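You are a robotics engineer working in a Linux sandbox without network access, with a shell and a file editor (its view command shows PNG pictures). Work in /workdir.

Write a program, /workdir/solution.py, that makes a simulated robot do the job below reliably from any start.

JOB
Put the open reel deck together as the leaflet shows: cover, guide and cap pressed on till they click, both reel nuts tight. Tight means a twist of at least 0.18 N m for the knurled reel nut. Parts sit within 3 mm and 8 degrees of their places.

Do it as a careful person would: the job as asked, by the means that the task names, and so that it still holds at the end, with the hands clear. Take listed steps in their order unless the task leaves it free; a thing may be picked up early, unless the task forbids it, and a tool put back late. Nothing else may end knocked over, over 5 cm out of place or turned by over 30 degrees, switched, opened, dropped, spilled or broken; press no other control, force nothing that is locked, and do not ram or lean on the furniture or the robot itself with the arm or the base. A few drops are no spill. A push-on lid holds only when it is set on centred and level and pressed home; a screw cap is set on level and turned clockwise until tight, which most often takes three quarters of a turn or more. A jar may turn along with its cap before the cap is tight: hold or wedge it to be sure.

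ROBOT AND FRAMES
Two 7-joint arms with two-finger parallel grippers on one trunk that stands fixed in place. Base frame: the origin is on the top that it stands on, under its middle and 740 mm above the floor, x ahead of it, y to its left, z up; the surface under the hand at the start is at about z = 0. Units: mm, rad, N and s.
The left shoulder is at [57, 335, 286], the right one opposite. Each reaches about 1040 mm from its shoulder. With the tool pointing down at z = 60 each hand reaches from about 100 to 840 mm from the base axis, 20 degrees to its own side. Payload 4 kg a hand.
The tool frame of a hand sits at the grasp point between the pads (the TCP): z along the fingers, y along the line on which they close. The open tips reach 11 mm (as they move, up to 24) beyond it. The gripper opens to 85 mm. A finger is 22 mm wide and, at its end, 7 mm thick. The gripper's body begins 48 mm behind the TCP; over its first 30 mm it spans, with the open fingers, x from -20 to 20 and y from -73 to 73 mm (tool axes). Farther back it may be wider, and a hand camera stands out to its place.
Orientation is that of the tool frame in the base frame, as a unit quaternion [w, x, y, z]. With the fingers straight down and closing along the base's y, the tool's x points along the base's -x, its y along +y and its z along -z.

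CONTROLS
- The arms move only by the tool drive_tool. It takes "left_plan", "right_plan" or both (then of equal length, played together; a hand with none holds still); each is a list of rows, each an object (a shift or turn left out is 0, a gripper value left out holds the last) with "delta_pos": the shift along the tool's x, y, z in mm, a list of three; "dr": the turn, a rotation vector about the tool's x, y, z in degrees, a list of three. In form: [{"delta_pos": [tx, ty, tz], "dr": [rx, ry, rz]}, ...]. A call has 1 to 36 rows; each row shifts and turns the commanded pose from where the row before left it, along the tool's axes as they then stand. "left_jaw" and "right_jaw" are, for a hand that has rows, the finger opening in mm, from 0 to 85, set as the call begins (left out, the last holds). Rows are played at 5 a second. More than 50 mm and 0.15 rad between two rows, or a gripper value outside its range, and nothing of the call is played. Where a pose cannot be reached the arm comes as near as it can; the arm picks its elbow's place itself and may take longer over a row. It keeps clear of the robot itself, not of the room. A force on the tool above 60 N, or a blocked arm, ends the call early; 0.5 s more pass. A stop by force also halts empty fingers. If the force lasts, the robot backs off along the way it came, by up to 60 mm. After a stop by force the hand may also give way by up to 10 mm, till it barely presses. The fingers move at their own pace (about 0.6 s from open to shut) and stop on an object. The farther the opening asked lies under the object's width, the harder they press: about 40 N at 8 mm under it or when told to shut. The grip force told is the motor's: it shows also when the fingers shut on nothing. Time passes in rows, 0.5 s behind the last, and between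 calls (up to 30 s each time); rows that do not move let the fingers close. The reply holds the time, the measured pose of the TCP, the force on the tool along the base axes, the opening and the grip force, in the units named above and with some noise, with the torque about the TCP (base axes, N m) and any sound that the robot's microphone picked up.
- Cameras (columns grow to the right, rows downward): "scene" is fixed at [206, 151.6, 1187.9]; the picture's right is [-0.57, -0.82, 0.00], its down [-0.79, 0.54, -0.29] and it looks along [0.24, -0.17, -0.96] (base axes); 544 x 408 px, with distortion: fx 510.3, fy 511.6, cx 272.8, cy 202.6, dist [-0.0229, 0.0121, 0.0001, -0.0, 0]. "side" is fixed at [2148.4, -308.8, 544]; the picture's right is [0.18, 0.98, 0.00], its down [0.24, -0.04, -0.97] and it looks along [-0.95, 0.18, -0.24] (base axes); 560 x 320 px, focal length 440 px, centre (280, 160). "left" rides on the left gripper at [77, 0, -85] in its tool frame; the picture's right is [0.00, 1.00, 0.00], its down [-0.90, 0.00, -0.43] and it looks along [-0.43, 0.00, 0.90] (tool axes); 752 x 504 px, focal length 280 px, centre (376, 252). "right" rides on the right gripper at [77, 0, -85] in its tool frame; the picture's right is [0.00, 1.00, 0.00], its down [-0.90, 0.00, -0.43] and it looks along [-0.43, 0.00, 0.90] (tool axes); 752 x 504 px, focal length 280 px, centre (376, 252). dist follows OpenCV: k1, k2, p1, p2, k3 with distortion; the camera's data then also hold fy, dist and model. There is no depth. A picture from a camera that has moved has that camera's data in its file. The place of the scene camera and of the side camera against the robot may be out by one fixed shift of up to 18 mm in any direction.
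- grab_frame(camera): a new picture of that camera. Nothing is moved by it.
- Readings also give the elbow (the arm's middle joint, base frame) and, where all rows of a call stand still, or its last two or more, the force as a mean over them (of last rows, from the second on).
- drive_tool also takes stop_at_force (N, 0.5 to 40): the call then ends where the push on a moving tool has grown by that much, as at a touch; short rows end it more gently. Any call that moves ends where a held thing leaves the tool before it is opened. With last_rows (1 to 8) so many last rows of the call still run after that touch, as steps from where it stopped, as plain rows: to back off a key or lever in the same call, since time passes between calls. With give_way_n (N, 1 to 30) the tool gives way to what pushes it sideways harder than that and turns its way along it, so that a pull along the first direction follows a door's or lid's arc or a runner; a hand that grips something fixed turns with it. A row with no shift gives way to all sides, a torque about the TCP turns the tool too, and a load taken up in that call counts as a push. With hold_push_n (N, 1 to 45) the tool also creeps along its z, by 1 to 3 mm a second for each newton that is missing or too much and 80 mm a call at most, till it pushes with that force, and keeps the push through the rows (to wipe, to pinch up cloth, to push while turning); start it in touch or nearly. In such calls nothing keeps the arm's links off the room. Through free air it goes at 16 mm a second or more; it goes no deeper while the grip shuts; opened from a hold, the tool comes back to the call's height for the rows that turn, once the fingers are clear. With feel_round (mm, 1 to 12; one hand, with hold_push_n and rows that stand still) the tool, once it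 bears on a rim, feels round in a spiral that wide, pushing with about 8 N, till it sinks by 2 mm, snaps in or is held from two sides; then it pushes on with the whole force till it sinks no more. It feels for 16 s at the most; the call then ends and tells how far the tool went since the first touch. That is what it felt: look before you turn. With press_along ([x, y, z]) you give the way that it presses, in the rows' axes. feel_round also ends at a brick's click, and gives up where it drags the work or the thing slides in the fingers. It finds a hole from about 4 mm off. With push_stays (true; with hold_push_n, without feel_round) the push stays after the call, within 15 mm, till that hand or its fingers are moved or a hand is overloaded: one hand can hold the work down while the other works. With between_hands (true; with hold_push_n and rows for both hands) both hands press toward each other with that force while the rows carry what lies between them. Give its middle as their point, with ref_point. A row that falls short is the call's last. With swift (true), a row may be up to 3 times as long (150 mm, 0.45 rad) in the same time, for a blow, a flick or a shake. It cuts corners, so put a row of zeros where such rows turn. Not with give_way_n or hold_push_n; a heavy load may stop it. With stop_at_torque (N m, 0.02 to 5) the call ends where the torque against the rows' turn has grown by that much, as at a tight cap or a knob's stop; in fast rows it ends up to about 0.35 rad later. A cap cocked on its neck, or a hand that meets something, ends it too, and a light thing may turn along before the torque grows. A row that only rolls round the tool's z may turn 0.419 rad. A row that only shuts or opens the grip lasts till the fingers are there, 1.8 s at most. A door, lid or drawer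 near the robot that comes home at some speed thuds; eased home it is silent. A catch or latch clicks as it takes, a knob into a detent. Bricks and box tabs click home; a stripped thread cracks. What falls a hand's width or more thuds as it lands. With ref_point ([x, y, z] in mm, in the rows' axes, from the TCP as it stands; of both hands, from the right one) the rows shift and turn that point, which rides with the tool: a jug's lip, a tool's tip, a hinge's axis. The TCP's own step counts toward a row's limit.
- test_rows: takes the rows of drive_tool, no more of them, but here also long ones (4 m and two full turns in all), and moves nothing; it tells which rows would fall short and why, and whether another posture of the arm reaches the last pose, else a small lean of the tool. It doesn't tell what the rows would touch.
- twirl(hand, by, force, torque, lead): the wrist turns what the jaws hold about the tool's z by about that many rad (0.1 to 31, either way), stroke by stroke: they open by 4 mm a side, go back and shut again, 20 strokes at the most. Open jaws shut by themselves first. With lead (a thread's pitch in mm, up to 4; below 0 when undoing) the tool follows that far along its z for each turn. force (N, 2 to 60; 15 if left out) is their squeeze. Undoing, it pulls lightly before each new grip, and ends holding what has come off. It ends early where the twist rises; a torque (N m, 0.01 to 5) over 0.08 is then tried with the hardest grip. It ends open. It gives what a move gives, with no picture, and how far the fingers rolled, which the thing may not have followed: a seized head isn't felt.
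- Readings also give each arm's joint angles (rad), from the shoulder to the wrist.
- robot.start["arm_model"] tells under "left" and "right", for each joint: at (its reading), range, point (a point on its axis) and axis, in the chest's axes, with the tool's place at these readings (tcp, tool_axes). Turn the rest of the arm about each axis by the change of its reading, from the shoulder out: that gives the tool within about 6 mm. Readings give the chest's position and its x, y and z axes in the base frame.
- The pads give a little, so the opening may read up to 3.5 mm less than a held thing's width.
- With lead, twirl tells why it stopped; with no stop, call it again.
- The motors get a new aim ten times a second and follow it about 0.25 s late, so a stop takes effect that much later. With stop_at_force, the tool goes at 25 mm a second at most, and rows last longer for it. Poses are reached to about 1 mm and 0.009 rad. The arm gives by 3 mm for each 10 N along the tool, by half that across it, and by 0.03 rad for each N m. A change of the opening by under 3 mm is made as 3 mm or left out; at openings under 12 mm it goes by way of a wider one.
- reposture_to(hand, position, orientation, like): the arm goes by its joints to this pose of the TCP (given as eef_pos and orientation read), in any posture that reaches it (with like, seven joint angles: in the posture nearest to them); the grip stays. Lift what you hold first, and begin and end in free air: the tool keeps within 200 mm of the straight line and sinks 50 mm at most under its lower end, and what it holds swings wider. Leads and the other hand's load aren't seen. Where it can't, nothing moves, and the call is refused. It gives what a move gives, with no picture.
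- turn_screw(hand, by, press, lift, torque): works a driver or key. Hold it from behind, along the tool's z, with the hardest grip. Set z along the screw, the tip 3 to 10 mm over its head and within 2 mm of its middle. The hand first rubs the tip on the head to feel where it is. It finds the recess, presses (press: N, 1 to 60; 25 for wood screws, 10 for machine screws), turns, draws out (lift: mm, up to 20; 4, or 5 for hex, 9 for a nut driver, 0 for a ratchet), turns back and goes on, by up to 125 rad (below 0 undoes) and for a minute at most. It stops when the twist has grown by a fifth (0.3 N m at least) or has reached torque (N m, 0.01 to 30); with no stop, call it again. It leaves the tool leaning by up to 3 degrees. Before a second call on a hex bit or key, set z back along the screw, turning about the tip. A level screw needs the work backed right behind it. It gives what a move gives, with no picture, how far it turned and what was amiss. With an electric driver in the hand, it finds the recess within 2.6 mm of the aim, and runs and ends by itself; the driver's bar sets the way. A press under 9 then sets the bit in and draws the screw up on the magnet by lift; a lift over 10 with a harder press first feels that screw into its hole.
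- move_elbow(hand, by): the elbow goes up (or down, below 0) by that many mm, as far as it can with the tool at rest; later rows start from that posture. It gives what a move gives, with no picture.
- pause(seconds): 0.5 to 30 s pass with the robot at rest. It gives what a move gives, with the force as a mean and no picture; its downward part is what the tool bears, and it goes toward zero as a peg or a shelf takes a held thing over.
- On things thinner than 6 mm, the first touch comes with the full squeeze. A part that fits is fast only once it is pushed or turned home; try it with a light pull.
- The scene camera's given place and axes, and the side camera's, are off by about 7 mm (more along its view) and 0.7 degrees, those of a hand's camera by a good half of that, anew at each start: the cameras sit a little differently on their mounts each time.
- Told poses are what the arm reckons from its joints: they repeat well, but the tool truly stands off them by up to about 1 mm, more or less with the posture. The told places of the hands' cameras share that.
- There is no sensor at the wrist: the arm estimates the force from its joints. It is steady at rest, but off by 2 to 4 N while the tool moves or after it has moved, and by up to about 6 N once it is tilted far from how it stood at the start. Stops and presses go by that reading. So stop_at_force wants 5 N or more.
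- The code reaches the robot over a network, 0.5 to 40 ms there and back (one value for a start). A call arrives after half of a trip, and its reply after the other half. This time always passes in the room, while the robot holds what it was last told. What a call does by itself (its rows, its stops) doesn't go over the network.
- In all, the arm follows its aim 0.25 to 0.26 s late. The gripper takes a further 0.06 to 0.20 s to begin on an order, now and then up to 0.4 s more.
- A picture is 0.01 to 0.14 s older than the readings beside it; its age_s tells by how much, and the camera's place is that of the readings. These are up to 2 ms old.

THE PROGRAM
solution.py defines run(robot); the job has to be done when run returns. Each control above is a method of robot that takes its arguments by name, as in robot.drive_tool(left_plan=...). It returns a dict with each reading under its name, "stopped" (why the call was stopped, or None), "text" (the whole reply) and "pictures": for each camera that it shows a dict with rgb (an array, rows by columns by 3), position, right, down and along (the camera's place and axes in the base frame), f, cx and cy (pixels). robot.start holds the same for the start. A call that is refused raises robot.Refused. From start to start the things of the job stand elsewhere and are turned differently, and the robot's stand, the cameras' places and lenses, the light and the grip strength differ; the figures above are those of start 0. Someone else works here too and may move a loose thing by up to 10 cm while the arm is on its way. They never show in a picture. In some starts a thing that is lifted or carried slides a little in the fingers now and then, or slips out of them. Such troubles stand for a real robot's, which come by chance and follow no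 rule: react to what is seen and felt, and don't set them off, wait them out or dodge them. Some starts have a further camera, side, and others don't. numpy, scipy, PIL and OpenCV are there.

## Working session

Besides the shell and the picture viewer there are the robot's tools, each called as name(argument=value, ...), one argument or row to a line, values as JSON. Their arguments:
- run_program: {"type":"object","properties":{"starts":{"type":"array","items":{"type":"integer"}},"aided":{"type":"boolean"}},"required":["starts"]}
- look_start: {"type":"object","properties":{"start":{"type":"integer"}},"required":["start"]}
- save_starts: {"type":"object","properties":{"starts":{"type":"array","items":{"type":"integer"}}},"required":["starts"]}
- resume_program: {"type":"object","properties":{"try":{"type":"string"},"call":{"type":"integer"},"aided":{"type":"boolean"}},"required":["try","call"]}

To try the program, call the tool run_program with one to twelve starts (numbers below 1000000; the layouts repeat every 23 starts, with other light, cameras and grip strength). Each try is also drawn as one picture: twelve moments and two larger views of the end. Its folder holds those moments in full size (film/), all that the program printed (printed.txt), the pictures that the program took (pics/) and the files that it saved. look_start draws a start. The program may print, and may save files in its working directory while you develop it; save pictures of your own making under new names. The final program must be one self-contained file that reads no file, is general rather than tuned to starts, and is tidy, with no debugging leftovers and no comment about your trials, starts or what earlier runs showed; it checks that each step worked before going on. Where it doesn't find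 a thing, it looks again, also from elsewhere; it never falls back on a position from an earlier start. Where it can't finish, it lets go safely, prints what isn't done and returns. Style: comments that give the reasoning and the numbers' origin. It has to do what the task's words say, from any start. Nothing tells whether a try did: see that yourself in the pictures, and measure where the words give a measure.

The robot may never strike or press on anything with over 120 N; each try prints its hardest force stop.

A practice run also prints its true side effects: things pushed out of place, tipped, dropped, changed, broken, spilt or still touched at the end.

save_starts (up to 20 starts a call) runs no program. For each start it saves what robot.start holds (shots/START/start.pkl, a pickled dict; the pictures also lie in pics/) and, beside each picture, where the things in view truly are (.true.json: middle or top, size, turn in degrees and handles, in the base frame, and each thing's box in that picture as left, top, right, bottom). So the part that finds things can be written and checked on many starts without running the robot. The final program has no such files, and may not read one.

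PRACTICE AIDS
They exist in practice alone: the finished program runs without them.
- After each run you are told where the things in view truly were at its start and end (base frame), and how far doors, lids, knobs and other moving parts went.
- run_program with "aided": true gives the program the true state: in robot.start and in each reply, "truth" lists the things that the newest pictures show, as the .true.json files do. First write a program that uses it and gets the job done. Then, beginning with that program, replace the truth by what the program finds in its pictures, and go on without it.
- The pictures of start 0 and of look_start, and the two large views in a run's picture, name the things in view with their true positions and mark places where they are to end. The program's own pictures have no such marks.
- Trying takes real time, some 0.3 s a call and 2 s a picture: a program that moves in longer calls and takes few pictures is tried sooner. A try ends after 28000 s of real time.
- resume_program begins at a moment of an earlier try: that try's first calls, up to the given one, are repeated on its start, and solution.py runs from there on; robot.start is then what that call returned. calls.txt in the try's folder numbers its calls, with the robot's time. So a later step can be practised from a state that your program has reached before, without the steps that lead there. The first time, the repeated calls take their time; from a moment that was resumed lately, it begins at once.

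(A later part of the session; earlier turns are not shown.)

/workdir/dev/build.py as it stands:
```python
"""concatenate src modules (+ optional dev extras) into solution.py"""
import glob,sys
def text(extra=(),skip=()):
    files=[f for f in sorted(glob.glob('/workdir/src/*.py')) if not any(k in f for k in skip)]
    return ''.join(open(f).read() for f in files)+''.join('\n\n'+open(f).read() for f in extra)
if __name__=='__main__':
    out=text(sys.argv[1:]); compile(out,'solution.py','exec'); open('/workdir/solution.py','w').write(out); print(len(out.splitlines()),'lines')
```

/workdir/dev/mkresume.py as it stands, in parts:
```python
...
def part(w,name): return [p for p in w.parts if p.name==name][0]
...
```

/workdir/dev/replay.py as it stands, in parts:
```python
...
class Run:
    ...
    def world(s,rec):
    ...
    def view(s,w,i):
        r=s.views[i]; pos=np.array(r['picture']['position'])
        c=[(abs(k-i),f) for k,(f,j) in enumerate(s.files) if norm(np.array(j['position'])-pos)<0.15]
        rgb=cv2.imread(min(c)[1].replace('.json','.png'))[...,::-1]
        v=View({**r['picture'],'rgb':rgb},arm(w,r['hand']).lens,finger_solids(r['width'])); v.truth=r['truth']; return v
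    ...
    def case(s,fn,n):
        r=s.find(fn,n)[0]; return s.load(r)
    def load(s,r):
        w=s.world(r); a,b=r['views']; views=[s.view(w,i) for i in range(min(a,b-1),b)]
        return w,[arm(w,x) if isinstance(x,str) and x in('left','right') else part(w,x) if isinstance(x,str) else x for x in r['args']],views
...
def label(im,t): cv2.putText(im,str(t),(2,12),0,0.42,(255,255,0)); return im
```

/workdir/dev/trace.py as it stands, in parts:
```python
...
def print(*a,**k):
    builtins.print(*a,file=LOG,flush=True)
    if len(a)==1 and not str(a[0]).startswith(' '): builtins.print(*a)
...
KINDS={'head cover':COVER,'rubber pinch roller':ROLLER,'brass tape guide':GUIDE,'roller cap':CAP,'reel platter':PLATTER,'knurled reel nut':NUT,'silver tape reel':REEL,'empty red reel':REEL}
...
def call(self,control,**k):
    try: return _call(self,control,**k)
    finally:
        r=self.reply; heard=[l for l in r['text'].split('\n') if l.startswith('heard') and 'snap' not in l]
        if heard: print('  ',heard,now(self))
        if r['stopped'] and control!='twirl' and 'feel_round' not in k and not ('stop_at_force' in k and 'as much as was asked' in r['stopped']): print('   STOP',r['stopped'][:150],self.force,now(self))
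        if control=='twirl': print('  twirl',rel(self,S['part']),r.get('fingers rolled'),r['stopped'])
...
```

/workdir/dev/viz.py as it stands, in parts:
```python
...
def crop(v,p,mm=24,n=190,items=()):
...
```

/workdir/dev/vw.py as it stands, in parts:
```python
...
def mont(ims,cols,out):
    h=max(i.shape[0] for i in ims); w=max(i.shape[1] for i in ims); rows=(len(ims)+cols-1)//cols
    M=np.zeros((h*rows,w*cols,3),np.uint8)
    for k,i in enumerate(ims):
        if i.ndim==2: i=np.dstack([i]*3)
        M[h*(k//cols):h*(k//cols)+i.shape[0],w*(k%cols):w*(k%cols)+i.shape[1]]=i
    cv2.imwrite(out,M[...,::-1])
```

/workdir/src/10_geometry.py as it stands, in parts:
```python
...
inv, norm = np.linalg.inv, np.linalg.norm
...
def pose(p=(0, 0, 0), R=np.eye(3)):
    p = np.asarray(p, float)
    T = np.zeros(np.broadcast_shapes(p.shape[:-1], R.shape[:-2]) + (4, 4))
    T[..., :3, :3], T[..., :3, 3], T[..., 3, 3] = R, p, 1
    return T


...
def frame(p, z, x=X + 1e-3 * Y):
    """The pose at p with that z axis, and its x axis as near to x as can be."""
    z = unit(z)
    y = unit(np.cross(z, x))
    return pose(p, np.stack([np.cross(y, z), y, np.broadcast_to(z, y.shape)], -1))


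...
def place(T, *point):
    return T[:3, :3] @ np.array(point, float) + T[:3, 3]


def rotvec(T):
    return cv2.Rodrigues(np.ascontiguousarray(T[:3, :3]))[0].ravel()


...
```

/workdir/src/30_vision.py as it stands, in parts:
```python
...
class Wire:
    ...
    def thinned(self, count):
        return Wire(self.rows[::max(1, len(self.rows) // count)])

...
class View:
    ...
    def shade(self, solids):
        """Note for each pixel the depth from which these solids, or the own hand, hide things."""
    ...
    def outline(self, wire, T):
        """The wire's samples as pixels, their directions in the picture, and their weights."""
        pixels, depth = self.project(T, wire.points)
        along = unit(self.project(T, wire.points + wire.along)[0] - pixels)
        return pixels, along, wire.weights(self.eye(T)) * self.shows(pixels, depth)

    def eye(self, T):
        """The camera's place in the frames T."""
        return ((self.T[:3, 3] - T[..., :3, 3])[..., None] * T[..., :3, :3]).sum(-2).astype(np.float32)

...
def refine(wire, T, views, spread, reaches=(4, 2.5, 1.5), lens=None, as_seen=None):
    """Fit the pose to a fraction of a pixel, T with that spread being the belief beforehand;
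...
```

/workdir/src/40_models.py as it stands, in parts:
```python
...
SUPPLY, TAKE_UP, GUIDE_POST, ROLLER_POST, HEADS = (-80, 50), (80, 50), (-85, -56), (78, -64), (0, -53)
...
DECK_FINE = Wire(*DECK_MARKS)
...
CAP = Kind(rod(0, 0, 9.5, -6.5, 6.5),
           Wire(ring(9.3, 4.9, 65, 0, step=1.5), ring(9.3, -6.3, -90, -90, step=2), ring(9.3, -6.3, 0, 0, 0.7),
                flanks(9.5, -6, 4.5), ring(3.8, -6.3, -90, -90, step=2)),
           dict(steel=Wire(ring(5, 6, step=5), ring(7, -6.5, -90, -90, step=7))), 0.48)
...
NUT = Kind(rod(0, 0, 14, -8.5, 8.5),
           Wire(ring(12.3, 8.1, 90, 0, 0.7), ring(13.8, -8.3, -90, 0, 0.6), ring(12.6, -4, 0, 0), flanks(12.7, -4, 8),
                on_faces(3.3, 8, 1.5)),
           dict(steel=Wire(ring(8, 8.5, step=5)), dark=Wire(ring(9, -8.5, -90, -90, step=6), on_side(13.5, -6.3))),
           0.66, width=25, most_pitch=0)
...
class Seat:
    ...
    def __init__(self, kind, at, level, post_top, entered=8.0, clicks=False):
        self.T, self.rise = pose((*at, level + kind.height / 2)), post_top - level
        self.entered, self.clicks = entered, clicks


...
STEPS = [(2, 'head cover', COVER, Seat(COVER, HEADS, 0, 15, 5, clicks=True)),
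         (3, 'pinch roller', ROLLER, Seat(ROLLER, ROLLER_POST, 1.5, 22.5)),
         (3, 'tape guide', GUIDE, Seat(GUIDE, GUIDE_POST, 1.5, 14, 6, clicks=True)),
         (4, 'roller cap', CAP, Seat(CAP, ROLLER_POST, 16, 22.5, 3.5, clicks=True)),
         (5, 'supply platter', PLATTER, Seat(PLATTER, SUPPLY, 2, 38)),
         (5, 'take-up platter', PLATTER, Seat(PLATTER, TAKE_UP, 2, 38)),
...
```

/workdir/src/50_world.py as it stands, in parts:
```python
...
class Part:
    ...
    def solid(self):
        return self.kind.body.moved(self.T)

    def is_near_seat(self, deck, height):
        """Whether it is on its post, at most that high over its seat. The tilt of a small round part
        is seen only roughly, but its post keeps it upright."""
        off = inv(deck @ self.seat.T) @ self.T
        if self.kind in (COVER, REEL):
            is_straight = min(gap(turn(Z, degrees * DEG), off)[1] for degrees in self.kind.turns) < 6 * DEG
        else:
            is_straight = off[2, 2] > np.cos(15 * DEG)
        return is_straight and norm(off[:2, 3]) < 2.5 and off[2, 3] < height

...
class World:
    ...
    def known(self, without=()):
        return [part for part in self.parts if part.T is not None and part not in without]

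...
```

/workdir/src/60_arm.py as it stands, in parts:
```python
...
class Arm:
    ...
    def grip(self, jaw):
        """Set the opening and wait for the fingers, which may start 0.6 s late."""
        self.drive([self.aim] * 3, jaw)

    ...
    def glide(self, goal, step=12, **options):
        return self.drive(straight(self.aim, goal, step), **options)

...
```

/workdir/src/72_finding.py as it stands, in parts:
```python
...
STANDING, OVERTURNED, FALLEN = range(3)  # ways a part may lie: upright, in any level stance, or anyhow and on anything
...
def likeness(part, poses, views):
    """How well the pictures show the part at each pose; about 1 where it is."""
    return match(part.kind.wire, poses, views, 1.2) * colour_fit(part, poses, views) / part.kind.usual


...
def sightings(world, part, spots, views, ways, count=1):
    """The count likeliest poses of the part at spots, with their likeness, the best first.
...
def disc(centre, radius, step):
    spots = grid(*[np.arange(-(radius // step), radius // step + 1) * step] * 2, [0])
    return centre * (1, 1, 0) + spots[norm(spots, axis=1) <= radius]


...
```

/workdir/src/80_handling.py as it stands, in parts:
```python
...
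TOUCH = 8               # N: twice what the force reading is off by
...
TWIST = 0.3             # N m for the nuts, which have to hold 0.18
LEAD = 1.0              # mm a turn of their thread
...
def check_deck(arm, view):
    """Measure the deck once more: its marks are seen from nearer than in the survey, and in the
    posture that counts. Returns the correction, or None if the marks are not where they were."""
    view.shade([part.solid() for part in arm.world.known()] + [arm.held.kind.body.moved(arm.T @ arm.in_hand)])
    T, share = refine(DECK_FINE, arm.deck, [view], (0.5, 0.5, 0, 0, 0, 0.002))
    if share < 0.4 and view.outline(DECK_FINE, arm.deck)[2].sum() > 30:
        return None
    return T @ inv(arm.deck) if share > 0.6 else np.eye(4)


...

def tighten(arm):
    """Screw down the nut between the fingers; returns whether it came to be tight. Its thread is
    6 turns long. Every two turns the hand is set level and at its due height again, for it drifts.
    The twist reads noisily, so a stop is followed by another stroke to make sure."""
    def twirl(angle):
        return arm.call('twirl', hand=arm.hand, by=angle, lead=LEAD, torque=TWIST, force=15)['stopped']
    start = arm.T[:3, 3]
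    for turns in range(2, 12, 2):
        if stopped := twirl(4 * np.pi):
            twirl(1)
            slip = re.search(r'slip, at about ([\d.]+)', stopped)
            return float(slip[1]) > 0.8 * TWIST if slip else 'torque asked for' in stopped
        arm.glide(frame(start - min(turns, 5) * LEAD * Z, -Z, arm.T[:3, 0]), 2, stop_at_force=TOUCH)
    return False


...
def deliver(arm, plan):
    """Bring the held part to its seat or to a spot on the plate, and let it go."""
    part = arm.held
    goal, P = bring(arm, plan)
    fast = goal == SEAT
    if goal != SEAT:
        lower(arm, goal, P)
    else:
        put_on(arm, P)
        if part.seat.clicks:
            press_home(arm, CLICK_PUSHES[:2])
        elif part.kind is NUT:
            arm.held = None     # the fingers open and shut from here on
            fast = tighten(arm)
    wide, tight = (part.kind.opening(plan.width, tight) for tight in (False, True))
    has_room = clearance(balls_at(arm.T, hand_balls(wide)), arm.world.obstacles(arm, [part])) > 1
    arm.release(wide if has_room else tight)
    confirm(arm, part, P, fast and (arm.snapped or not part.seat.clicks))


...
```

```bash
cd /workdir; grep -n -A48 "^red reel" runs/028_start72/log.txt | cut -c1-170 | head -60
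```

```text
77:red reel: left seat pitch 0 w 10/17 cost 0
78-  hold w 8.0 d [ 0.   0.5 -1. ] r [ 0.3  0.3 -0.1] true-est [ 0.1 -0.4 -0.7] tilt 1 t698 #72
79-  deck d [ 0. -0.]
80-  lower seat [-0.2  0.9 10.8] F [-1.4 -1.1  0.4] touch
81-the red reel does not go onto its post; trying again
82-  hold w 8.0 d [-0.1  0.2 -1. ] r [0.  0.1 0.5] true-est [ 0.3 -0.4 -1.2] tilt 0 t720 #73
83-  deck d [ 0. -0.]
84-  lower seat [-1.5  0.4  0.4] F [-1.  -1.4  0.8] touch
85-  inspect l red reel True [0.99] n2 shift 2.1 tilt 0  true-est [0.2 0.3 0.3] tilt 0 t737 #75
86-  inspect r supply nut True [1.03] n2 shift 0.2 tilt 0  true-est [ 0.2 -0.7 -0.3] tilt 0 t750 #77
87-supply nut: right seat pitch 0 w 25/41 cost 1
88-  hold w 24.5 d [ 0.1 -0.3  1.6] r [ 0. -0. -0.] true-est [ 0.9 -0.4  0.8] tilt 1 t778 #79
89-  deck d [0.1 0.1]
90-  lower seat [-1.1 -0.2  5.7] F [ 1.1 -3.2  1.5] touch
91-  twirl [-1.3 -1.   3.8] F [ 0.9 -1.6 -0.7] 12.566 None
92-  twirl [ 0.  -0.7  2. ] F [ 0.5 -1.4 -0.8] 12.566 None
93-  twirl [-1.  -1.1  1.3] F [ 0.9  0.5 -0.3] 12.566 None
94-  twirl [-1.3 -0.1 -0. ] F [ 2.1 -0.5 -0.8] 0.035 the twist at the wrist rose to the torque asked for
95-  twirl [-1.1 -0.2  0.1] F [ 2.3 -3.1 -0.1] 0.017 the twist at the wrist rose to the torque asked for
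96-  inspect r supply nut True [0.98] n2 shift 0.8 tilt 0  true-est [ 0.3 -1.3 -1.1] tilt 0 t994 #81
97-  inspect l take-up nut True [0.99] n2 shift 0.7 tilt 0  true-est [-0.6  0.3 -0.5] tilt 0 t1011 #83
98-take-up nut: left seat pitch 0 w 25/41 cost 4
99-  hold w 24.5 d [-0.1  0.4  1.4] r [-0. -0. -0.] true-est [ 0.6 -1.2  0.6] tilt 1 t1036 #85
100-  deck d [ 0. -0.]
101-  lower seat [ 0.3 -0.3  9.3] F [-0.6 -0.5  1. ] touch
102-  feel 10 [-2.1  1.8  5.2] F [0.7 0.1 0.1]  it sank and bears again, or is held from two sides
103-  twirl [-2.6  6.5  2.7] F [-0.3 -0.4 -0.8] 12.566 None
104-  twirl [-2.7  6.1  0.8] F [-0.6  0.2 -1.2] 12.566 None
105-  twirl [-2.3  6.6 -1.2] F [-0.9  0.1 -0.8] 12.566 None
106-  twirl [-5.2 -3.3  1.1] F [-1.3 -1.   0.6] 1.641 the twist at the wrist rose to the torque asked for
107-  twirl [-5.4 -3.1  0.9] F [-2.8 -0.1 -1.2] 0.017 the twist at the wrist rose to the torque asked for
108-  inspect l take-up nut True [0.8] n2 shift 2.7 tilt 0  true-est [-0.1 -0.4 -1. ] tilt 0 t1268 #87
109-take-up nut: left seat pitch 0 w 25/41 cost 1
110-  last look True [-0.2  1.5  0. ] true-est [ 0.1 -1.9 -1. ] tilt 0 t1281 #88
111-the take-up nut does not come free; trying again
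112-  search take-up nut [506.5 111.2] [0.77, 0.36, 0.26] true-est [-0.2 -1.3 -0.6] tilt 0 #90 cpu 4
113-  inspect l take-up nut True [0.85] n2 shift 1.5 tilt 0  true-est [-0.5 -0.  -1.2] tilt 0 t1310 #92
114-take-up nut: left seat pitch 0 w 25/41 cost 1
115-  last look True [-0.7  1.3  0. ] true-est [ 0.2 -1.3 -1.2] tilt 0 t1319 #93
116-the take-up nut does not come free; trying again
117-  search take-up nut [506.1 111. ] [0.77, 0.33, 0.26] true-est [-0.2 -0.4 -0.5] tilt 0 #95 cpu 4
118-  inspect l take-up nut True [0.73] n4 shift 1.1 tilt 0  true-est [ 0.1  0.6 -0.3] tilt 0 t1367 #99
119-take-up nut: left seat pitch 0 w 25/41 cost 1
120-the take-up nut does not come free; trying again
121-  search take-up nut [505.9 111.1] [0.8, 0.35, 0.24] true-est [-0.8 -0.7 -1.1] tilt 0 #102 cpu 3
122-  inspect l take-up nut True [0.82] n2 shift 0.9 tilt 0  true-est [-0.  -0.3 -1.4] tilt 0 t1407 #104
123-take-up nut: left seat pitch 0 w 25/41 cost 1
124-the take-up nut does not come free; trying again
125-  search take-up nut [506.4 111.2] [0.76, 0.37, 0.36] true-est [-0.3 -0.2 -3. ] tilt 0 #107 cpu 4
```

```bash
cd /workdir && for s in 63 79 81; do echo == $s; grep -B2 -A13 "cap is not where" runs/028_start$s/log.txt | cut -c1-130 | grep -v "hold w\|deck d\|lower\|push"; done
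```

```text
== 63
  inspect r tape guide True [1.2] n2 shift 0.4 tilt 0 hole -1.2 true-est [ 1.3 -0.5  0.2] tilt 0 t407 #42
  inspect l roller cap False [0.4] n3 true-est [-720.7 -291.9    9.7] tilt 0 t432 #45
the roller cap is not where it was; trying again
  search roller cap [880.7 199.9] [0.42, 0.38, 0.25] true-est [-713.  -272.4   -2.3] tilt 0 #47 cpu 6
  inspect r roller cap True [0.71] n4 shift 2.9 tilt 17 hole -2.6 true-est [1.2 1.8 2.7] tilt 0 t489 #51
roller cap: right None
roller cap: left None
  inspect r silver reel True [0.98] n2 shift 0.4 tilt 0  true-est [ 0.1 -0.7 -0.9] tilt 0 t510 #53
silver reel: right upright pitch 0 w 10/17 cost 10
silver reel: left upright pitch 0 w 10/17 cost 10
silver reel: right upright pitch 0 w 10/17 cost 10
  inspect r silver reel True [1.02] n2 shift 1.7 tilt 0  true-est [ 0.4 -0.3 -0.4] tilt 0 t555 #57
roller cap: right upright pitch 15 w 19/35 cost 14
== 79
  inspect l tape guide True [1.24] n2 shift 1.2 tilt 0 hole -1.3 true-est [-0.1 -1.2 -0.7] tilt 0 t549 #54
  inspect r roller cap False [0.47] n4 true-est [54.5 52.   1.2] tilt 0 t585 #58
the roller cap is not where it was; trying again
  search roller cap [ 169.5 -121. ] [0.66, 0.64, 0.64] true-est [52.4 48.6 -1.7] tilt 0 #60 cpu 5
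  inspect r roller cap False [0.47] n4 true-est [52.4 48.6 -1.7] tilt 0 t624 #64
  inspect r roller cap False [0.5] n4 true-est [124.6 102.9   7.6] tilt 0 t668 #68
  inspect r roller cap False [0.38] n2 true-est [ 52.1 105.7 -49.3] tilt 0 t695 #70
  inspect r roller cap True [0.77] n4 shift 1.7 tilt 0 hole -2.8 true-est [-0.7  0.8  1. ] tilt 0 t729 #74
roller cap: right seat pitch 0 w 19/35 cost 2
  feel 10 [-0.6  0.6  0.3] F [-0.6 -0.1  1.3] SNAP it sank and bears again, or is held from two sides
  inspect r roller cap True [0.87] n2 shift 1.3 tilt 0 hole -1.1 true-est [-1.5  0.1 -0.3] tilt 0 t782 #78
  inspect r supply platter True [1.04] n2 shift 0.9 tilt 0  true-est [-0.8 -0.1 -0. ] tilt 0 t795 #80
supply platter: right seat pitch 45 w 52/68 cost 10
== 81
  inspect r tape guide True [1.04] n2 shift 0.7 tilt 0 hole -1.3 true-est [ 0.  -2.   0.4] tilt 0 t419 #45
  inspect r roller cap False [0.44] n4 true-est [-52.3 -31.5  -0.2] tilt 0 t446 #49
the roller cap is not where it was; trying again
  search roller cap [ 161.3 -119.5] [0.78, 0.76, 0.68] true-est [23.8 24.  10. ] tilt 0 #51 cpu 6
  inspect r roller cap False [0.46] n4 true-est [23.8 24.  10. ] tilt 0 t490 #55
  inspect r roller cap True [0.8] n2 shift 1.3 tilt 0 hole -1.2 true-est [ 0.6 -1.7  1.6] tilt 0 t508 #57
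roller cap: right None
roller cap: left seat pitch 0 w 19/35 cost 2
  inspect l roller cap True [0.82] n2 shift 2.0 tilt 0 hole -1.3 true-est [ 0.3 -0.6 -0. ] tilt 0 t529 #59
roller cap: left seat pitch 0 w 19/35 cost 2
  inspect l roller cap True [0.92] n2 shift 1.0 tilt 0 hole -1.0 true-est [-0.4 -0.2 -0.5] tilt 0 t572 #63
  inspect r supply platter True [1.01] n2 shift 3.2 tilt 19  true-est [ 1.1 -1.9  0.8] tilt 19 t595 #65
supply platter: right seat pitch 45 w 52/68 cost 10
```

```bash
cd /workdir && grep -n "deck d\|lower seat\|inspect.*shift" runs/028_start72/log.txt | cut -c1-110 | head -42; cat > dev/r5.py <<'E'
exec(open('/workdir/dev/replay.py').read())
for d in sorted(glob.glob('/workdir/runs/02[68]_*/trace.pkl')):
    D=pickle.load(open(d,'rb')); st=D['rec'][-1]['state']; out=d.split('/')[-2][9:]+' '
    seen={}
    for v in D['views']:
        for t in v['truth'] or []:
            if t['centre'][2]>70 and t['name'] in KINDS: seen[t['name'],tuple(np.round(np.array(t['centre'][:2])/40))]=np.array(t['centre'])
    for a in st['arms']:
        for at,names in ((SUPPLY,('reel platter','knurled reel nut')),(TAKE_UP,('reel platter','knurled reel nut'))):
            p=place(a['deck'],*at,0)[:2]; c=[x[:2] for (n,_),x in seen.items() if n in names and norm(x[:2]-p)<6]
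            out+=str((np.mean(c,0)-p).round(1)) if c else '[]'
        out+=' | '
    print(out)
E
python3 dev/r5.py
```

```text
22:  inspect l head cover True [1.07] n2 shift 2.4 tilt 0 hole -3.8 true-est [ 0.4  0.6 -0.2] tilt 0 t179 #22
27:  deck d [ 0. -0.]
29:  inspect l head cover True [1.08] n2 shift 1.7 tilt 0 hole -4.8 true-est [-0.7  0.3 -0.8] tilt 0 t232 #26
32:  deck d [-0.2 -0.5]
33:  lower seat [-0.4 -0.5  0.1] F [ 1.9 -2.6 -8. ] touch
34:  inspect l head cover True [1.06] n2 shift 1.0 tilt 0 hole -4.7 true-est [0.3 0.5 0.1] tilt 0 t277 #30
35:  inspect l pinch roller True [0.87] n2 shift 2.1 tilt 41  true-est [-0.3 -0.  -1.5] tilt 38 t288 #32
39:  deck d [-0.4 -0.3]
40:  lower seat [ 0.3 -0.4  2.7] F [-0.9  0.5  0.7] touch
41:  inspect l pinch roller True [0.88] n2 shift 1.7 tilt 0  true-est [ 0.5  0.6 -0.1] tilt 0 t331 #36
42:  inspect r tape guide True [0.93] n2 shift 0.7 tilt 0 hole -1.2 true-est [-0.1 -0.9 -0.1] tilt 0 t346 #38
45:  deck d [-0.1  0.1]
46:  lower seat [ 0.3 -0.4 13.3] F [ 0.8 -3.6 -0.4] touch
49:  inspect r tape guide True [1.3] n2 shift 0.6 tilt 0 hole -1.4 true-est [ 0.6 -0.7 -0. ] tilt 0 t397 #42
50:  inspect r roller cap True [0.9] n2 shift 1.2 tilt 0 hole -1.7 true-est [ 0.6 -0.5  1.6] tilt 0 t408 #44
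53:  deck d [-0.1 -0.4]
54:  lower seat [-0.2 -0.1  0.4] F [-1.4  0.1  5.6] 
56:  inspect r roller cap True [0.97] n2 shift 0.5 tilt 0 hole -1.4 true-est [ 0.2 -0.8  0.1] tilt 0 t462 #48
57:  inspect r supply platter True [1.1] n2 shift 0.7 tilt 0  true-est [ 0.  -1.2 -0.4] tilt 0 t472 #50
60:  deck d [0.1 0. ]
61:  lower seat [-0.9 -0.4 23. ] F [-0.2 -0.7 -1.1] touch
63:  inspect r supply platter True [0.85] n2 shift 1.4 tilt 0  true-est [ 0.2 -0.5  1. ] tilt 0 t523 #54
64:  inspect l take-up platter True [0.85] n2 shift 1.0 tilt 0  true-est [ 1.3 -0.6 -0.5] tilt 0 t541 #56
68:  lower seat [-0.6  0.2  0.6] F [-0.8  0.8  0.9] touch
69:  inspect l take-up platter True [0.87] n2 shift 2.0 tilt 0  true-est [-0.1  0.6 -0.3] tilt 0 t597 #62
70:  inspect r silver reel True [1.06] n2 shift 0.8 tilt 0  true-est [-0.2 -0.9 -0.2] tilt 0 t611 #64
73:  deck d [0.2 0.2]
74:  lower seat [ 0.2  0.7 -0.1] F [ 2.5 -1.1 -1.6] touch
75:  inspect r silver reel True [1.03] n2 shift 0.7 tilt 0  true-est [-0.4 -1.1  0.2] tilt 0 t656 #68
76:  inspect l red reel True [1.0] n2 shift 1.5 tilt 0  true-est [-0.1 -0.3 -0. ] tilt 0 t670 #70
79:  deck d [ 0. -0.]
80:  lower seat [-0.2  0.9 10.8] F [-1.4 -1.1  0.4] touch
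83:  deck d [ 0. -0.]
84:  lower seat [-1.5  0.4  0.4] F [-1.  -1.4  0.8] touch
85:  inspect l red reel True [0.99] n2 shift 2.1 tilt 0  true-est [0.2 0.3 0.3] tilt 0 t737 #75
86:  inspect r supply nut True [1.03] n2 shift 0.2 tilt 0  true-est [ 0.2 -0.7 -0.3] tilt 0 t750 #77
89:  deck d [0.1 0.1]
90:  lower seat [-1.1 -0.2  5.7] F [ 1.1 -3.2  1.5] touch
96:  inspect r supply nut True [0.98] n2 shift 0.8 tilt 0  true-est [ 0.3 -1.3 -1.1] tilt 0 t994 #81
97:  inspect l take-up nut True [0.99] n2 shift 0.7 tilt 0  true-est [-0.6  0.3 -0.5] tilt 0 t1011 #83
100:  deck d [ 0. -0.]
101:  lower seat [ 0.3 -0.3  9.3] F [-0.6 -0.5  1. ] touch
61 [1.3 1.5][1.1 0.2] | [-0.2  0.4][-0.2 -0.7] | 
62 [0.2 1.3][-1.   1.5] | [-1.5 -0.6][-1.6 -1.4] | 
63 [][] | [][] | 
65 [-0.4 -0.6][ 0.1 -1. ] | [-1. -1.][-1.1 -0.9] | 
68 [ 1.6 -1. ][ 1.5 -0.7] | [-1.1  0.2][-1.4  0.7] | 
82 [-0.2  0.7][0.3 0. ] | [-0.  -0.5][ 0.3 -1. ] | 
63 [ 0.4 -0.4][ 0.1 -1.3] | [0.1 1.8][-0.1  0.9] | 
69 [-0.4 -0.3][ 0.9 -1.2] | [0.3 0.3][ 1.2 -0.2] | 
70 [-0.5  0.1][-0.6  0.2] | [-0.7 -1. ][-1.6 -0.3] | 
72 [ 0.3 -0.9][ 0.3 -1. ] | [-0.5 -2.8][-2.1 -1.4] | 
73 [0.  1.6][0.3 0.6] | [ 0.9 -0.1][ 1.2 -1.1] | 
74 [ 1.  -0.3][-0.2  0. ] | [ 0.2 -0.3][-0.6 -0.4] | 
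75 [-0.3 -0.2][-0.2 -1.1] | [0.7 0.4][ 1.  -0.8] | 
76 [-0.3  0.5][-0.7  0.8] | [ 0.1 -0.7][-0.4 -0.4] | 
77 [ 0.7 -0.8][ 0.3 -1.3] | [0.2 0.4][-0.1 -0.3] | 
79 [-0.6  0.4][-0.6  0.2] | [0.4 0.6][ 1.2 -0.5] | 
81 [ 0.5 -1.6][ 0.4 -1.8] | [-0.2 -0. ][ 0.1 -0.5] | 
```

```bash
cd /workdir && cat > dev/r6.py <<'E'
exec(open('/workdir/dev/replay.py').read())
R=Run('028_start72')
w=R.world(R.rec[-1]); L=w.arms[1]; Rr=w.arms[0]
print((inv(Rr.deck)@L.deck)[:3,3],np.degrees(rotvec(inv(Rr.deck)@L.deck)),L.lens.mount[:3,3],np.degrees(rotvec(L.lens.mount)))
ims=[]
for i in list(range(11,16))+[71,72,84]:
    v=R.view(w,i)
    if i>20: v.shade([p.solid() for p in w.known()])
    T,sh=refine(DECK_FINE,L.deck,[v],(3,3,0,0,0,0.01)); print(i,R.views[i]['hand'],(inv(L.deck)@T)[:2,3],np.degrees(rotvec(inv(L.deck)@T)[2]).round(2),round(sh,2),refine(DECK_FINE,L.deck,[v],(.01,.01,0,0,0,0))[1].round(2),v.outline(DECK_FINE,L.deck)[2].sum())
    if i in(12,14,15,72): ims.append(crop(v,place(L.deck,0,-10,0),150,600,[(DECK_FINE,L.deck,(255,0,0))]))
mont(ims,2,'/workdir/dbg.png')
E
python3 dev/r6.py
```

```text
[ 1.25 -0.37  0.01] [ 0.06 -0.23 -0.78] [2.78 1.08 3.91] [-0.41 -0.39  0.45]
11 left [ 0.19 -0.14] 0.13 0.98 0.98 210.0
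12 left [-0.77 -0.46] -0.01 0.93 0.66 145.0
13 left [0.04 0.07] 0.03 0.91 0.93 199.0
14 left [-0.11  0.02] -0.02 0.92 0.9 201.0
15 left [-1.13  0.  ] -0.07 0.88 0.8 202.0
71 left [0. 0.] 0.0 0.0 0.0 0.0
72 left [0. 0.] 0.0 0.0 0.0 0.0
84 left [-1.69  0.03] -0.1 0.4 0.14 4.0
```

View /workdir/dbg.png

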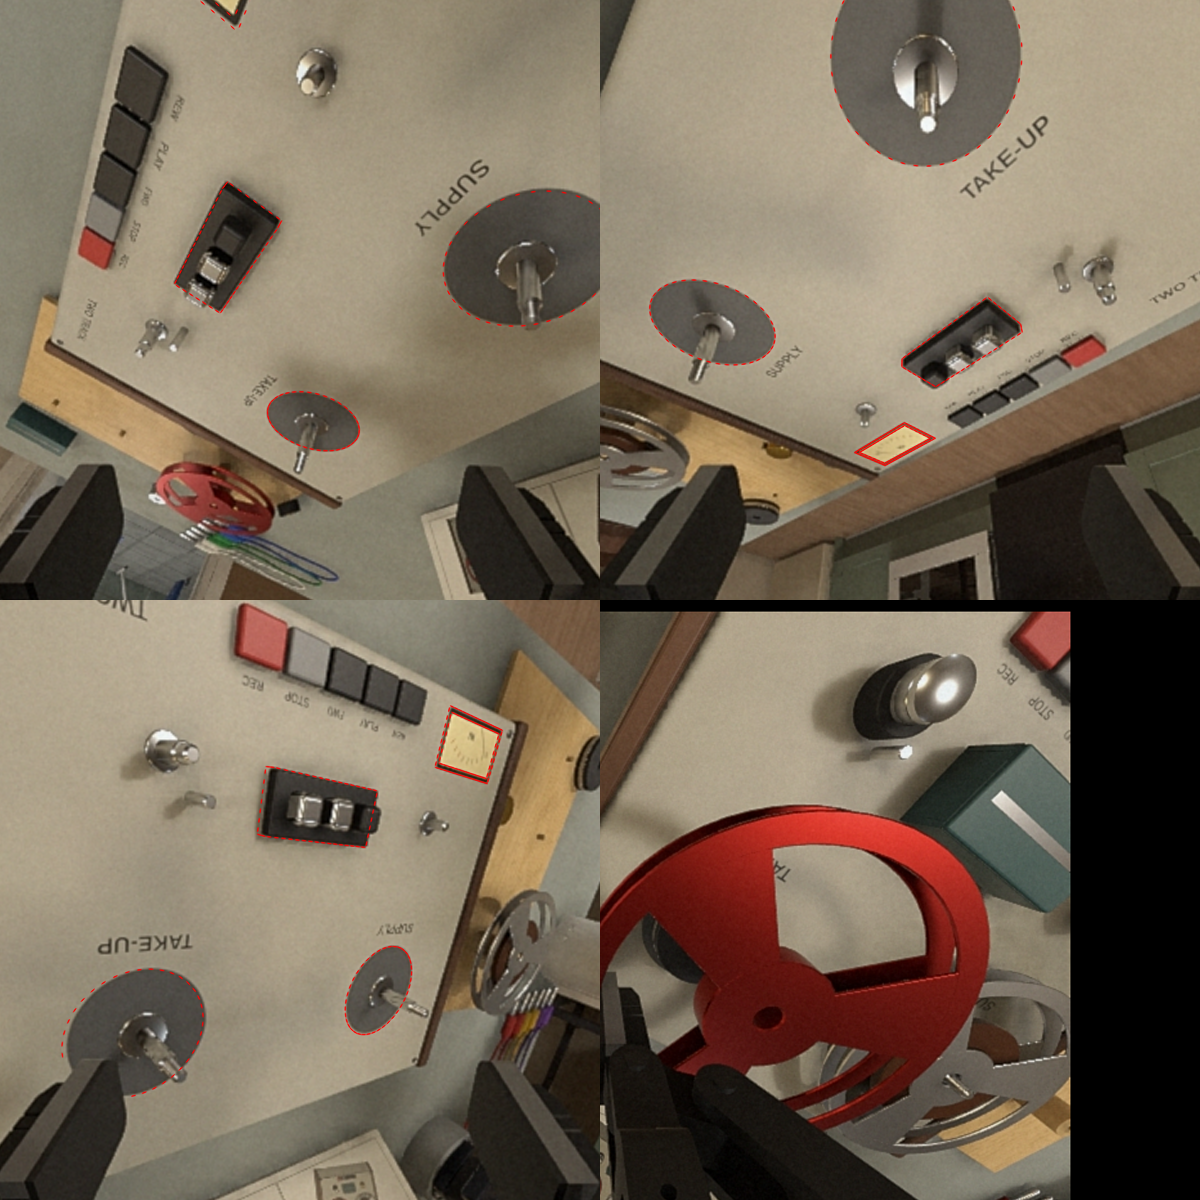

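```bash
cd /workdir && cat > dev/r7.py <<'E'
exec(open('/workdir/dev/replay.py').read())
for d in sorted(glob.glob('/workdir/runs/02[68]_*/trace.pkl')):
    R=Run(d.split('/')[-2]); w=R.world(R.rec[0]); r,L=w.arms
    out=f"{d.split('/')[-2][9:]} {(inv(r.deck)@L.deck)[:2,3]} yaw {np.degrees(rotvec(inv(r.deck)@L.deck))[2]:.2f} "
    for a,idx in ((r,[0,3,4,5,6]),(L,range(11,16))):
        res=[]
        for i in idx:
            v=R.view(w,i); T,sh=refine(DECK_FINE,a.deck,[v],(3,3,0,0,0,0.01)); res.append(norm((inv(a.deck)@T)[:2,3]))
        out+=f'{np.round(res,1)} '
    print(out)
E
python3 dev/r7.py; python3 - <<'E'
import pickle,numpy as np
D=pickle.load(open('/workdir/runs/028_start72/trace.pkl','rb'))
for v in D['views'][11:16]: print({k:np.round(x,2).tolist() for k,x in v['picture'].items() if k in('position','along','right','age_s','f')})
E
```

```text
61 [-0.19 -1.69] yaw 0.11 [0.1 0.1 0.5 0.1 0.2] [0.2 0.1 0.1 0.1 0.1] 
62 [2.97 0.74] yaw 0.50 [0.1 0.1 0.1 0.2 0.1] [0.1 0.2 0.2 1.5 0.3] 
63 [-1.12 -1.74] yaw -0.12 [0.1 0.1 0.1 0.1 0.3] [0.2 0.1 0.1 0.1 0.3] 
65 [ 0.49 -0.56] yaw -0.27 [0.  0.2 0.1 0.2 0.6] [0.1 0.2 0.4 0.3 0.2] 
68 [ 0.6  -3.01] yaw -0.11 [0.1 0.6 0.2 0.2 0.2] [0.1 0.5 0.1 0.2 0.2] 
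82 [0.53 0.89] yaw -0.10 [0.2 0.2 0.1 0.3 0.2] [0.2 0.2 0.  0.1 0.2] 
63 [-1.27 -1.81] yaw -0.01 [0.2 0.  0.2 0.2 0.2] [0.  0.2 0.2 0.2 0.3] 
69 [-1.04 -0.27] yaw -0.21 [0.1 0.2 0.2 0.3 0.3] [0.1 0.1 0.  0.1 0.3] 
70 [0.69 0.03] yaw -0.36 [0.1 0.3 0.2 0.4 0.6] [0.2 0.3 0.1 0.2 0.2] 
72 [ 1.25 -0.37] yaw -0.78 [0.1 0.1 0.1 0.1 0.3] [0.2 0.9 0.1 0.1 1.1] 
73 [0.29 1.93] yaw 0.04 [0.1 0.1 0.  0.2 0.3] [0.1 0.1 0.2 0.3 0.1] 
74 [ 0.77 -0.3 ] yaw 0.20 [0.1 0.1 0.2 0.2 0.4] [0.1 0.1 0.  0.1 0.2] 
75 [-0.98  0.38] yaw 0.13 [0.  0.1 0.1 0.1 0.1] [0.1 0.2 0.1 0.3 0.3] 
76 [0.65 1.08] yaw -0.05 [0.1 0.1 0.2 0.3 0.2] [0.  0.2 0.1 0.1 0.4] 
77 [-0.27 -1.11] yaw 0.09 [0.1 0.8 0.1 1.3 0.9] [0.1 0.1 0.1 0.1 0.3] 
79 [-0.47  1.16] yaw 0.39 [0.4 0.4 0.1 0.6 0.8] [0.1 0.4 0.1 0.1 0.1] 
81 [-0.44 -1.4 ] yaw 0.18 [0.  0.1 0.1 0.2 0.2] [0.1 0.1 0.2 0.2 0.1] 
{'position': [591.1, 18.8, 454.2], 'right': [0.0, -1.0, -0.0], 'along': [-0.42, -0.0, -0.91], 'f': 279.9, 'age_s': 0.04}
{'position': [422.3, -125.7, 246.7], 'right': [-0.94, 0.2, -0.26], 'along': [0.33, 0.71, -0.63], 'f': 279.9, 'age_s': 0.02}
{'position': [341.3, 13.5, 247.0], 'right': [-0.0, 1.0, -0.0], 'along': [0.79, 0.0, -0.62], 'f': 279.9, 'age_s': 0.03}
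{'position': [502.0, 173.4, 246.6], 'right': [1.0, -0.0, 0.01], 'along': [0.0, -0.79, -0.62], 'f': 279.9, 'age_s': 0.04}
{'position': [640.2, 93.8, 246.6], 'right': [-0.41, -0.67, 0.62], 'along': [-0.69, -0.22, -0.69], 'f': 279.9, 'age_s': 0.03}
```

```bash
cd /workdir && cat > dev/r8.py <<'E'
exec(open('/workdir/dev/replay.py').read())
import re
rows=[]
for d in sorted(glob.glob('/workdir/runs/01[89]_*/trace.pkl')+glob.glob('/workdir/runs/02[68]_*/trace.pkl')):
    D=pickle.load(open(d,'rb')); rec=D['rec']; log=open(d.replace('trace.pkl','log.txt')).read()
    st=rec[-1]['state']
    for pi,ri,name in ((4,6,'silver reel'),(5,7,'red reel')):
        who=lambda n:[r['args'][0] for r in rec if r['fn']=='inspect' and r['args'][1]==n][-1:]
        a,b=who(STEPS[pi][1]),who(name)
        if not st['parts'][ri][1] or a!=b: continue
        deck=st['arms'][a[0]=='left']['deck']
        # first recorded state in which each is fitted
        f=lambda i:[r['state']['parts'][i][0] for r in rec if r['state']['parts'][i][1]][0][:2,3]-(deck@STEPS[i][3].T)[:2,3]
        m=re.findall(r'lower seat \[(.*?)\]',log[log.rfind(name+': '):])[0]
        rows.append((*f(pi),*f(ri),float(m.split()[2]),int(d.split('/')[-2][9:])))
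rows=np.array(rows); p,r=rows[:,:2],rows[:,2:4]
print(len(rows),'rms platter',np.sqrt((p**2).mean()),'reel',np.sqrt((r**2).mean()),'corr',np.corrcoef(p.ravel(),r.ravel())[0,1],'gain',(p*r).sum()/(p*p).sum())
print(rows[rows[:,4]>5]); print(np.sort(norm(p,axis=1))[-8:],np.sort(norm(r,axis=1))[-8:])
E
python3 dev/r8.py
```

```text
57 rms platter 0.5329090197745477 reel 0.5085638528594478 corr 0.3939584561973644 gain 0.37552085326816437
[[ 0.35 -0.28 -0.4  -0.21 11.5  29.  ]
 [-0.13 -0.76  0.86 -0.38 11.4  31.  ]
 [-1.44 -1.44 -1.64 -1.12 10.8  72.  ]]
[1.02 1.05 1.12 1.21 1.22 1.23 1.46 2.04] [0.93 0.94 0.99 1.03 1.04 1.1  1.17 1.99]
```

```bash
cd /workdir && cat > dev/r9.py <<'E'
exec(open('/workdir/dev/replay.py').read())
ims=[]
for name,n in (('028_start63',51),('028_start79',74),('028_start81',55),('028_start79',68)):
    R=Run(name); w,args,views=R.case('inspect',n); cap=args[1]
    T=sightings(w,cap,disc(args[2][:3,3],14,2),views,FALLEN)[0][0]
    for v in views: ims.append(label(crop(v,T[:3,3],20,220,[(CAP.wire.thinned(60),T,(255,0,0))]),f'{name[9:]} {likeness(cap,T[None],[v])[0]:.2f}'))
mont(ims,4,'/workdir/dbg.png')
E
python3 dev/r9.py
```

```text
(no output)
```

View /workdir/dbg.png

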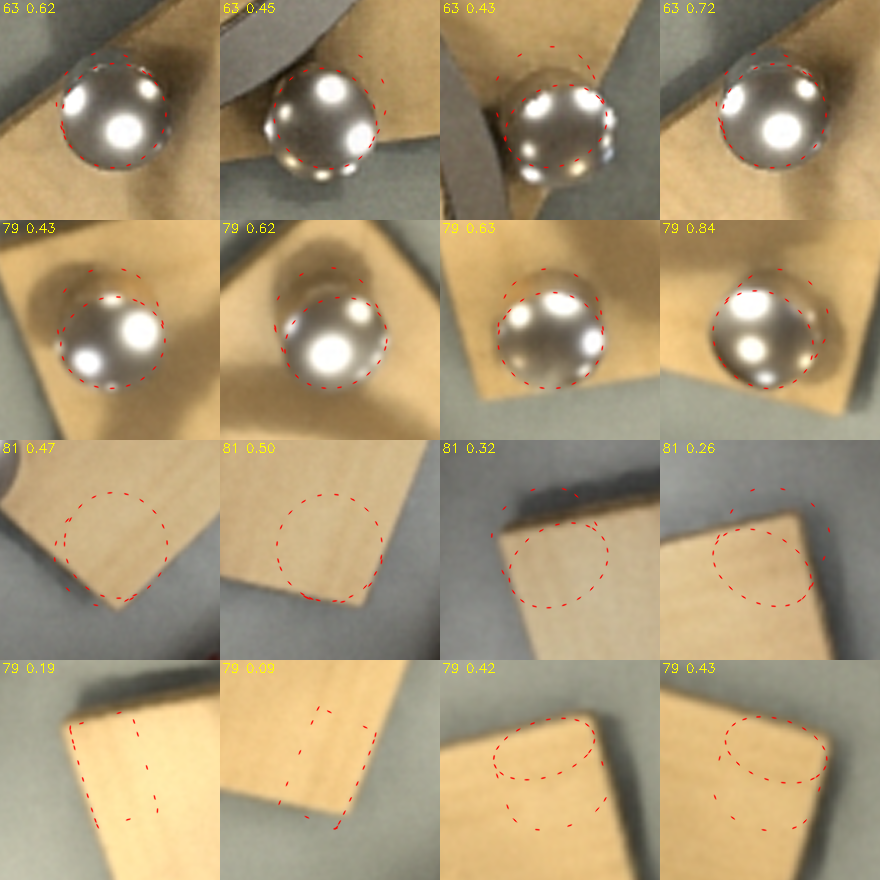

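```bash
cd /workdir && cat > dev/sub.py <<'E'
def sub(p,*pairs):
    s=open('/workdir/src/'+p).read()
    for a,b in pairs:
        assert s.count(a)==1,(p,a); s=s.replace(a,b)
    open('/workdir/src/'+p,'w').write(s)
E
python3 - <<'E'
exec(open('dev/sub.py').read())
sub('50_world.py',('''        """Whether it is on its post, at most that high over its seat. The tilt of a small round part
        is seen only roughly, but its post keeps it upright."""''','''        """Whether it is on its post, at most that high over its seat. The post centres it, and keeps
        a small round part upright; beside the post, it would be 12 mm off or more."""'''),
 ('norm(off[:2, 3]) < 2.5 and','norm(off[:2, 3]) < 5 and'))
sub('80_handling.py',('''    posture that counts. Returns the correction, or None if the marks are not where they were."""
''','''    posture that counts. Where they are hidden, what this arm saw sitting on the same post tells
    nearly as much. Returns the correction, or None if the marks are not where they were."""
'''),('''    return T @ inv(arm.deck) if share > 0.6 else np.eye(4)
''','''    if share > 0.6:
        return T @ inv(arm.deck)
    offsets = [(part.T - arm.deck @ part.seat.T)[:3, 3] * (1, 1, 0) for part in arm.world.parts
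               if part.fitted and part.seen_by is arm and part.seat.at == arm.held.seat.at]
    return pose(sum(offsets, np.zeros(3)) / (len(offsets) + 0.7))
'''),('''def tighten(arm):
    """Screw down the nut between the fingers; returns whether it came to be tight. Its thread is
    6 turns long. Every two turns the hand is set level and at its due height again, for it drifts.
    The twist reads noisily, so a stop is followed by another stroke to make sure."""
    def twirl(angle):
        return arm.call('twirl', hand=arm.hand, by=angle, lead=LEAD, torque=TWIST, force=15)['stopped']
    start = arm.T[:3, 3]
    for turns''','''def tighten(arm, nut):
    """Screw down the nut between the fingers, which is at that pose; returns whether it came to be
    tight. Its thread is 6 turns long. Every two turns the hand is set on its axis again, for it
    drifts. The twist reads noisily, so a stop is followed by another stroke to make sure."""
    start = np.r_[nut[:2, 3], arm.T[2, 3]]

    def centre(turns):
        arm.glide(frame(start - min(turns, 5) * LEAD * Z, -Z, arm.T[:3, 0]), 2, stop_at_force=TOUCH)

    def twirl(angle):
        return arm.call('twirl', hand=arm.hand, by=angle, lead=LEAD, torque=TWIST, force=15)['stopped']
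    if norm(start - arm.T[:3, 3]) > 1.5:
        arm.grip(NUT.width + 8)
        centre(0)
    for turns'''),('''        arm.glide(frame(start - min(turns, 5) * LEAD * Z, -Z, arm.T[:3, 0]), 2, stop_at_force=TOUCH)
    return False''','''        centre(turns)
    return False'''),('''            fast = tighten(arm)
    wide''','''            fast = tighten(arm, arm.T @ arm.in_hand)
    wide'''),('''        fast = tighten(arm)
    else''','''        fast = tighten(arm, part.T)
    else'''))
sub('40_models.py',('''        self.entered, self.clicks = entered, clicks''','''        self.at, self.entered, self.clicks = at, entered, clicks'''))
E
python3 dev/build.py && python3 dev/lint.py; for s in 69 70 74 76; do grep -A7 "left the fingers; t" runs/028_start$s/log.txt | cut -c1-130 | grep -v "hold w\|deck d\|lower\|push"; done; grep -h "STOP\|heard" runs/028*/log.txt | cut -c1-100 | sort | uniq -c | sort -rn | head
```

```text
2055 lines
unused def run
undefined set()
the pinch roller left the fingers; trying again
  search pinch roller [904.1 221.4] [1.1, 0.25, 0.24] true-est [ 0.9 -0.1 -0.4] tilt 0 #31 cpu 1
  inspect l pinch roller True [1.11] n2 shift 0.3 tilt 0  true-est [ 0.9 -0.3 -0.1] tilt 0 t276 #33
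pinch roller: left seat pitch 30 w 26/42 cost 6
  inspect l pinch roller True [0.94] n2 shift 0.7 tilt 0  true-est [ 0.2 -0.  -0. ] tilt 0 t316 #37
the take-up nut left the fingers; trying again
   STOP stopped in row 1 (left hand): the held thing left the tool; the commanded pose is now the measured one [-1.   1.7  0.7] t1
  search take-up nut [852.5 237.3] [1.11, 0.17] true-est [-1.6  0.2  1. ] tilt 0 #87 cpu 3
  inspect l take-up nut True [1.12] n2 shift 0.8 tilt 0  true-est [-1.7  0.4  0.3] tilt 0 t1032 #89
take-up nut: left upright pitch 15 w 25/41 cost 12
take-up nut: right upright pitch 60 w 25/41 cost 20
take-up nut: left upright pitch 15 w 25/41 cost 12
the roller cap left the fingers; trying again
  search roller cap [ 188.3 -367.4] [0.89, 0.45, 0.44] true-est [1.1 0.4 0.4] tilt 0 #45 cpu 4
  inspect r roller cap True [1.04] n2 shift 2.0 tilt 0 hole -1.1 true-est [ 1.3  0.7 -1.6] tilt 0 t454 #47
roller cap: right upright pitch 30 w 19/35 cost 13
roller cap: left seat pitch 15 w 19/35 cost 5
  inspect l roller cap True [1.05] n2 shift 2.6 tilt 0 hole -2.0 true-est [ 0.6 -0.2  0.7] tilt 0 t484 #49
roller cap: left seat pitch 15 w 19/35 cost 5
the roller cap left the fingers; trying again
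  search roller cap [456.9  17.7] [0.82, 0.65, 0.47] true-est [-1.   0.1 -0.3] tilt 19 #49 cpu 3
  inspect l roller cap True [0.86] n2 shift 1.8 tilt 8 hole -1.3 true-est [-0.6 -0.2  1.4] tilt 19 t485 #51
roller cap: left seat pitch 0 w 19/35 cost 4
      1    STOP stopped in row 5 (left hand): the held thing left the tool; the commanded pose is now the me
      1    STOP stopped in row 27 (right hand): the held thing left the tool; the commanded pose is now the 
      1    STOP stopped in row 19 (right hand): the held thing left the tool; the commanded pose is now the 
      1    STOP stopped in row 10 (left hand): the held thing left the tool; the commanded pose is now the m
      1    STOP stopped in row 1 (left hand): the held thing left the tool; the commanded pose is now the me
```

```bash
cd /workdir && python3 dev/build.py dev/trace.py
```

```text
2138 lines
```

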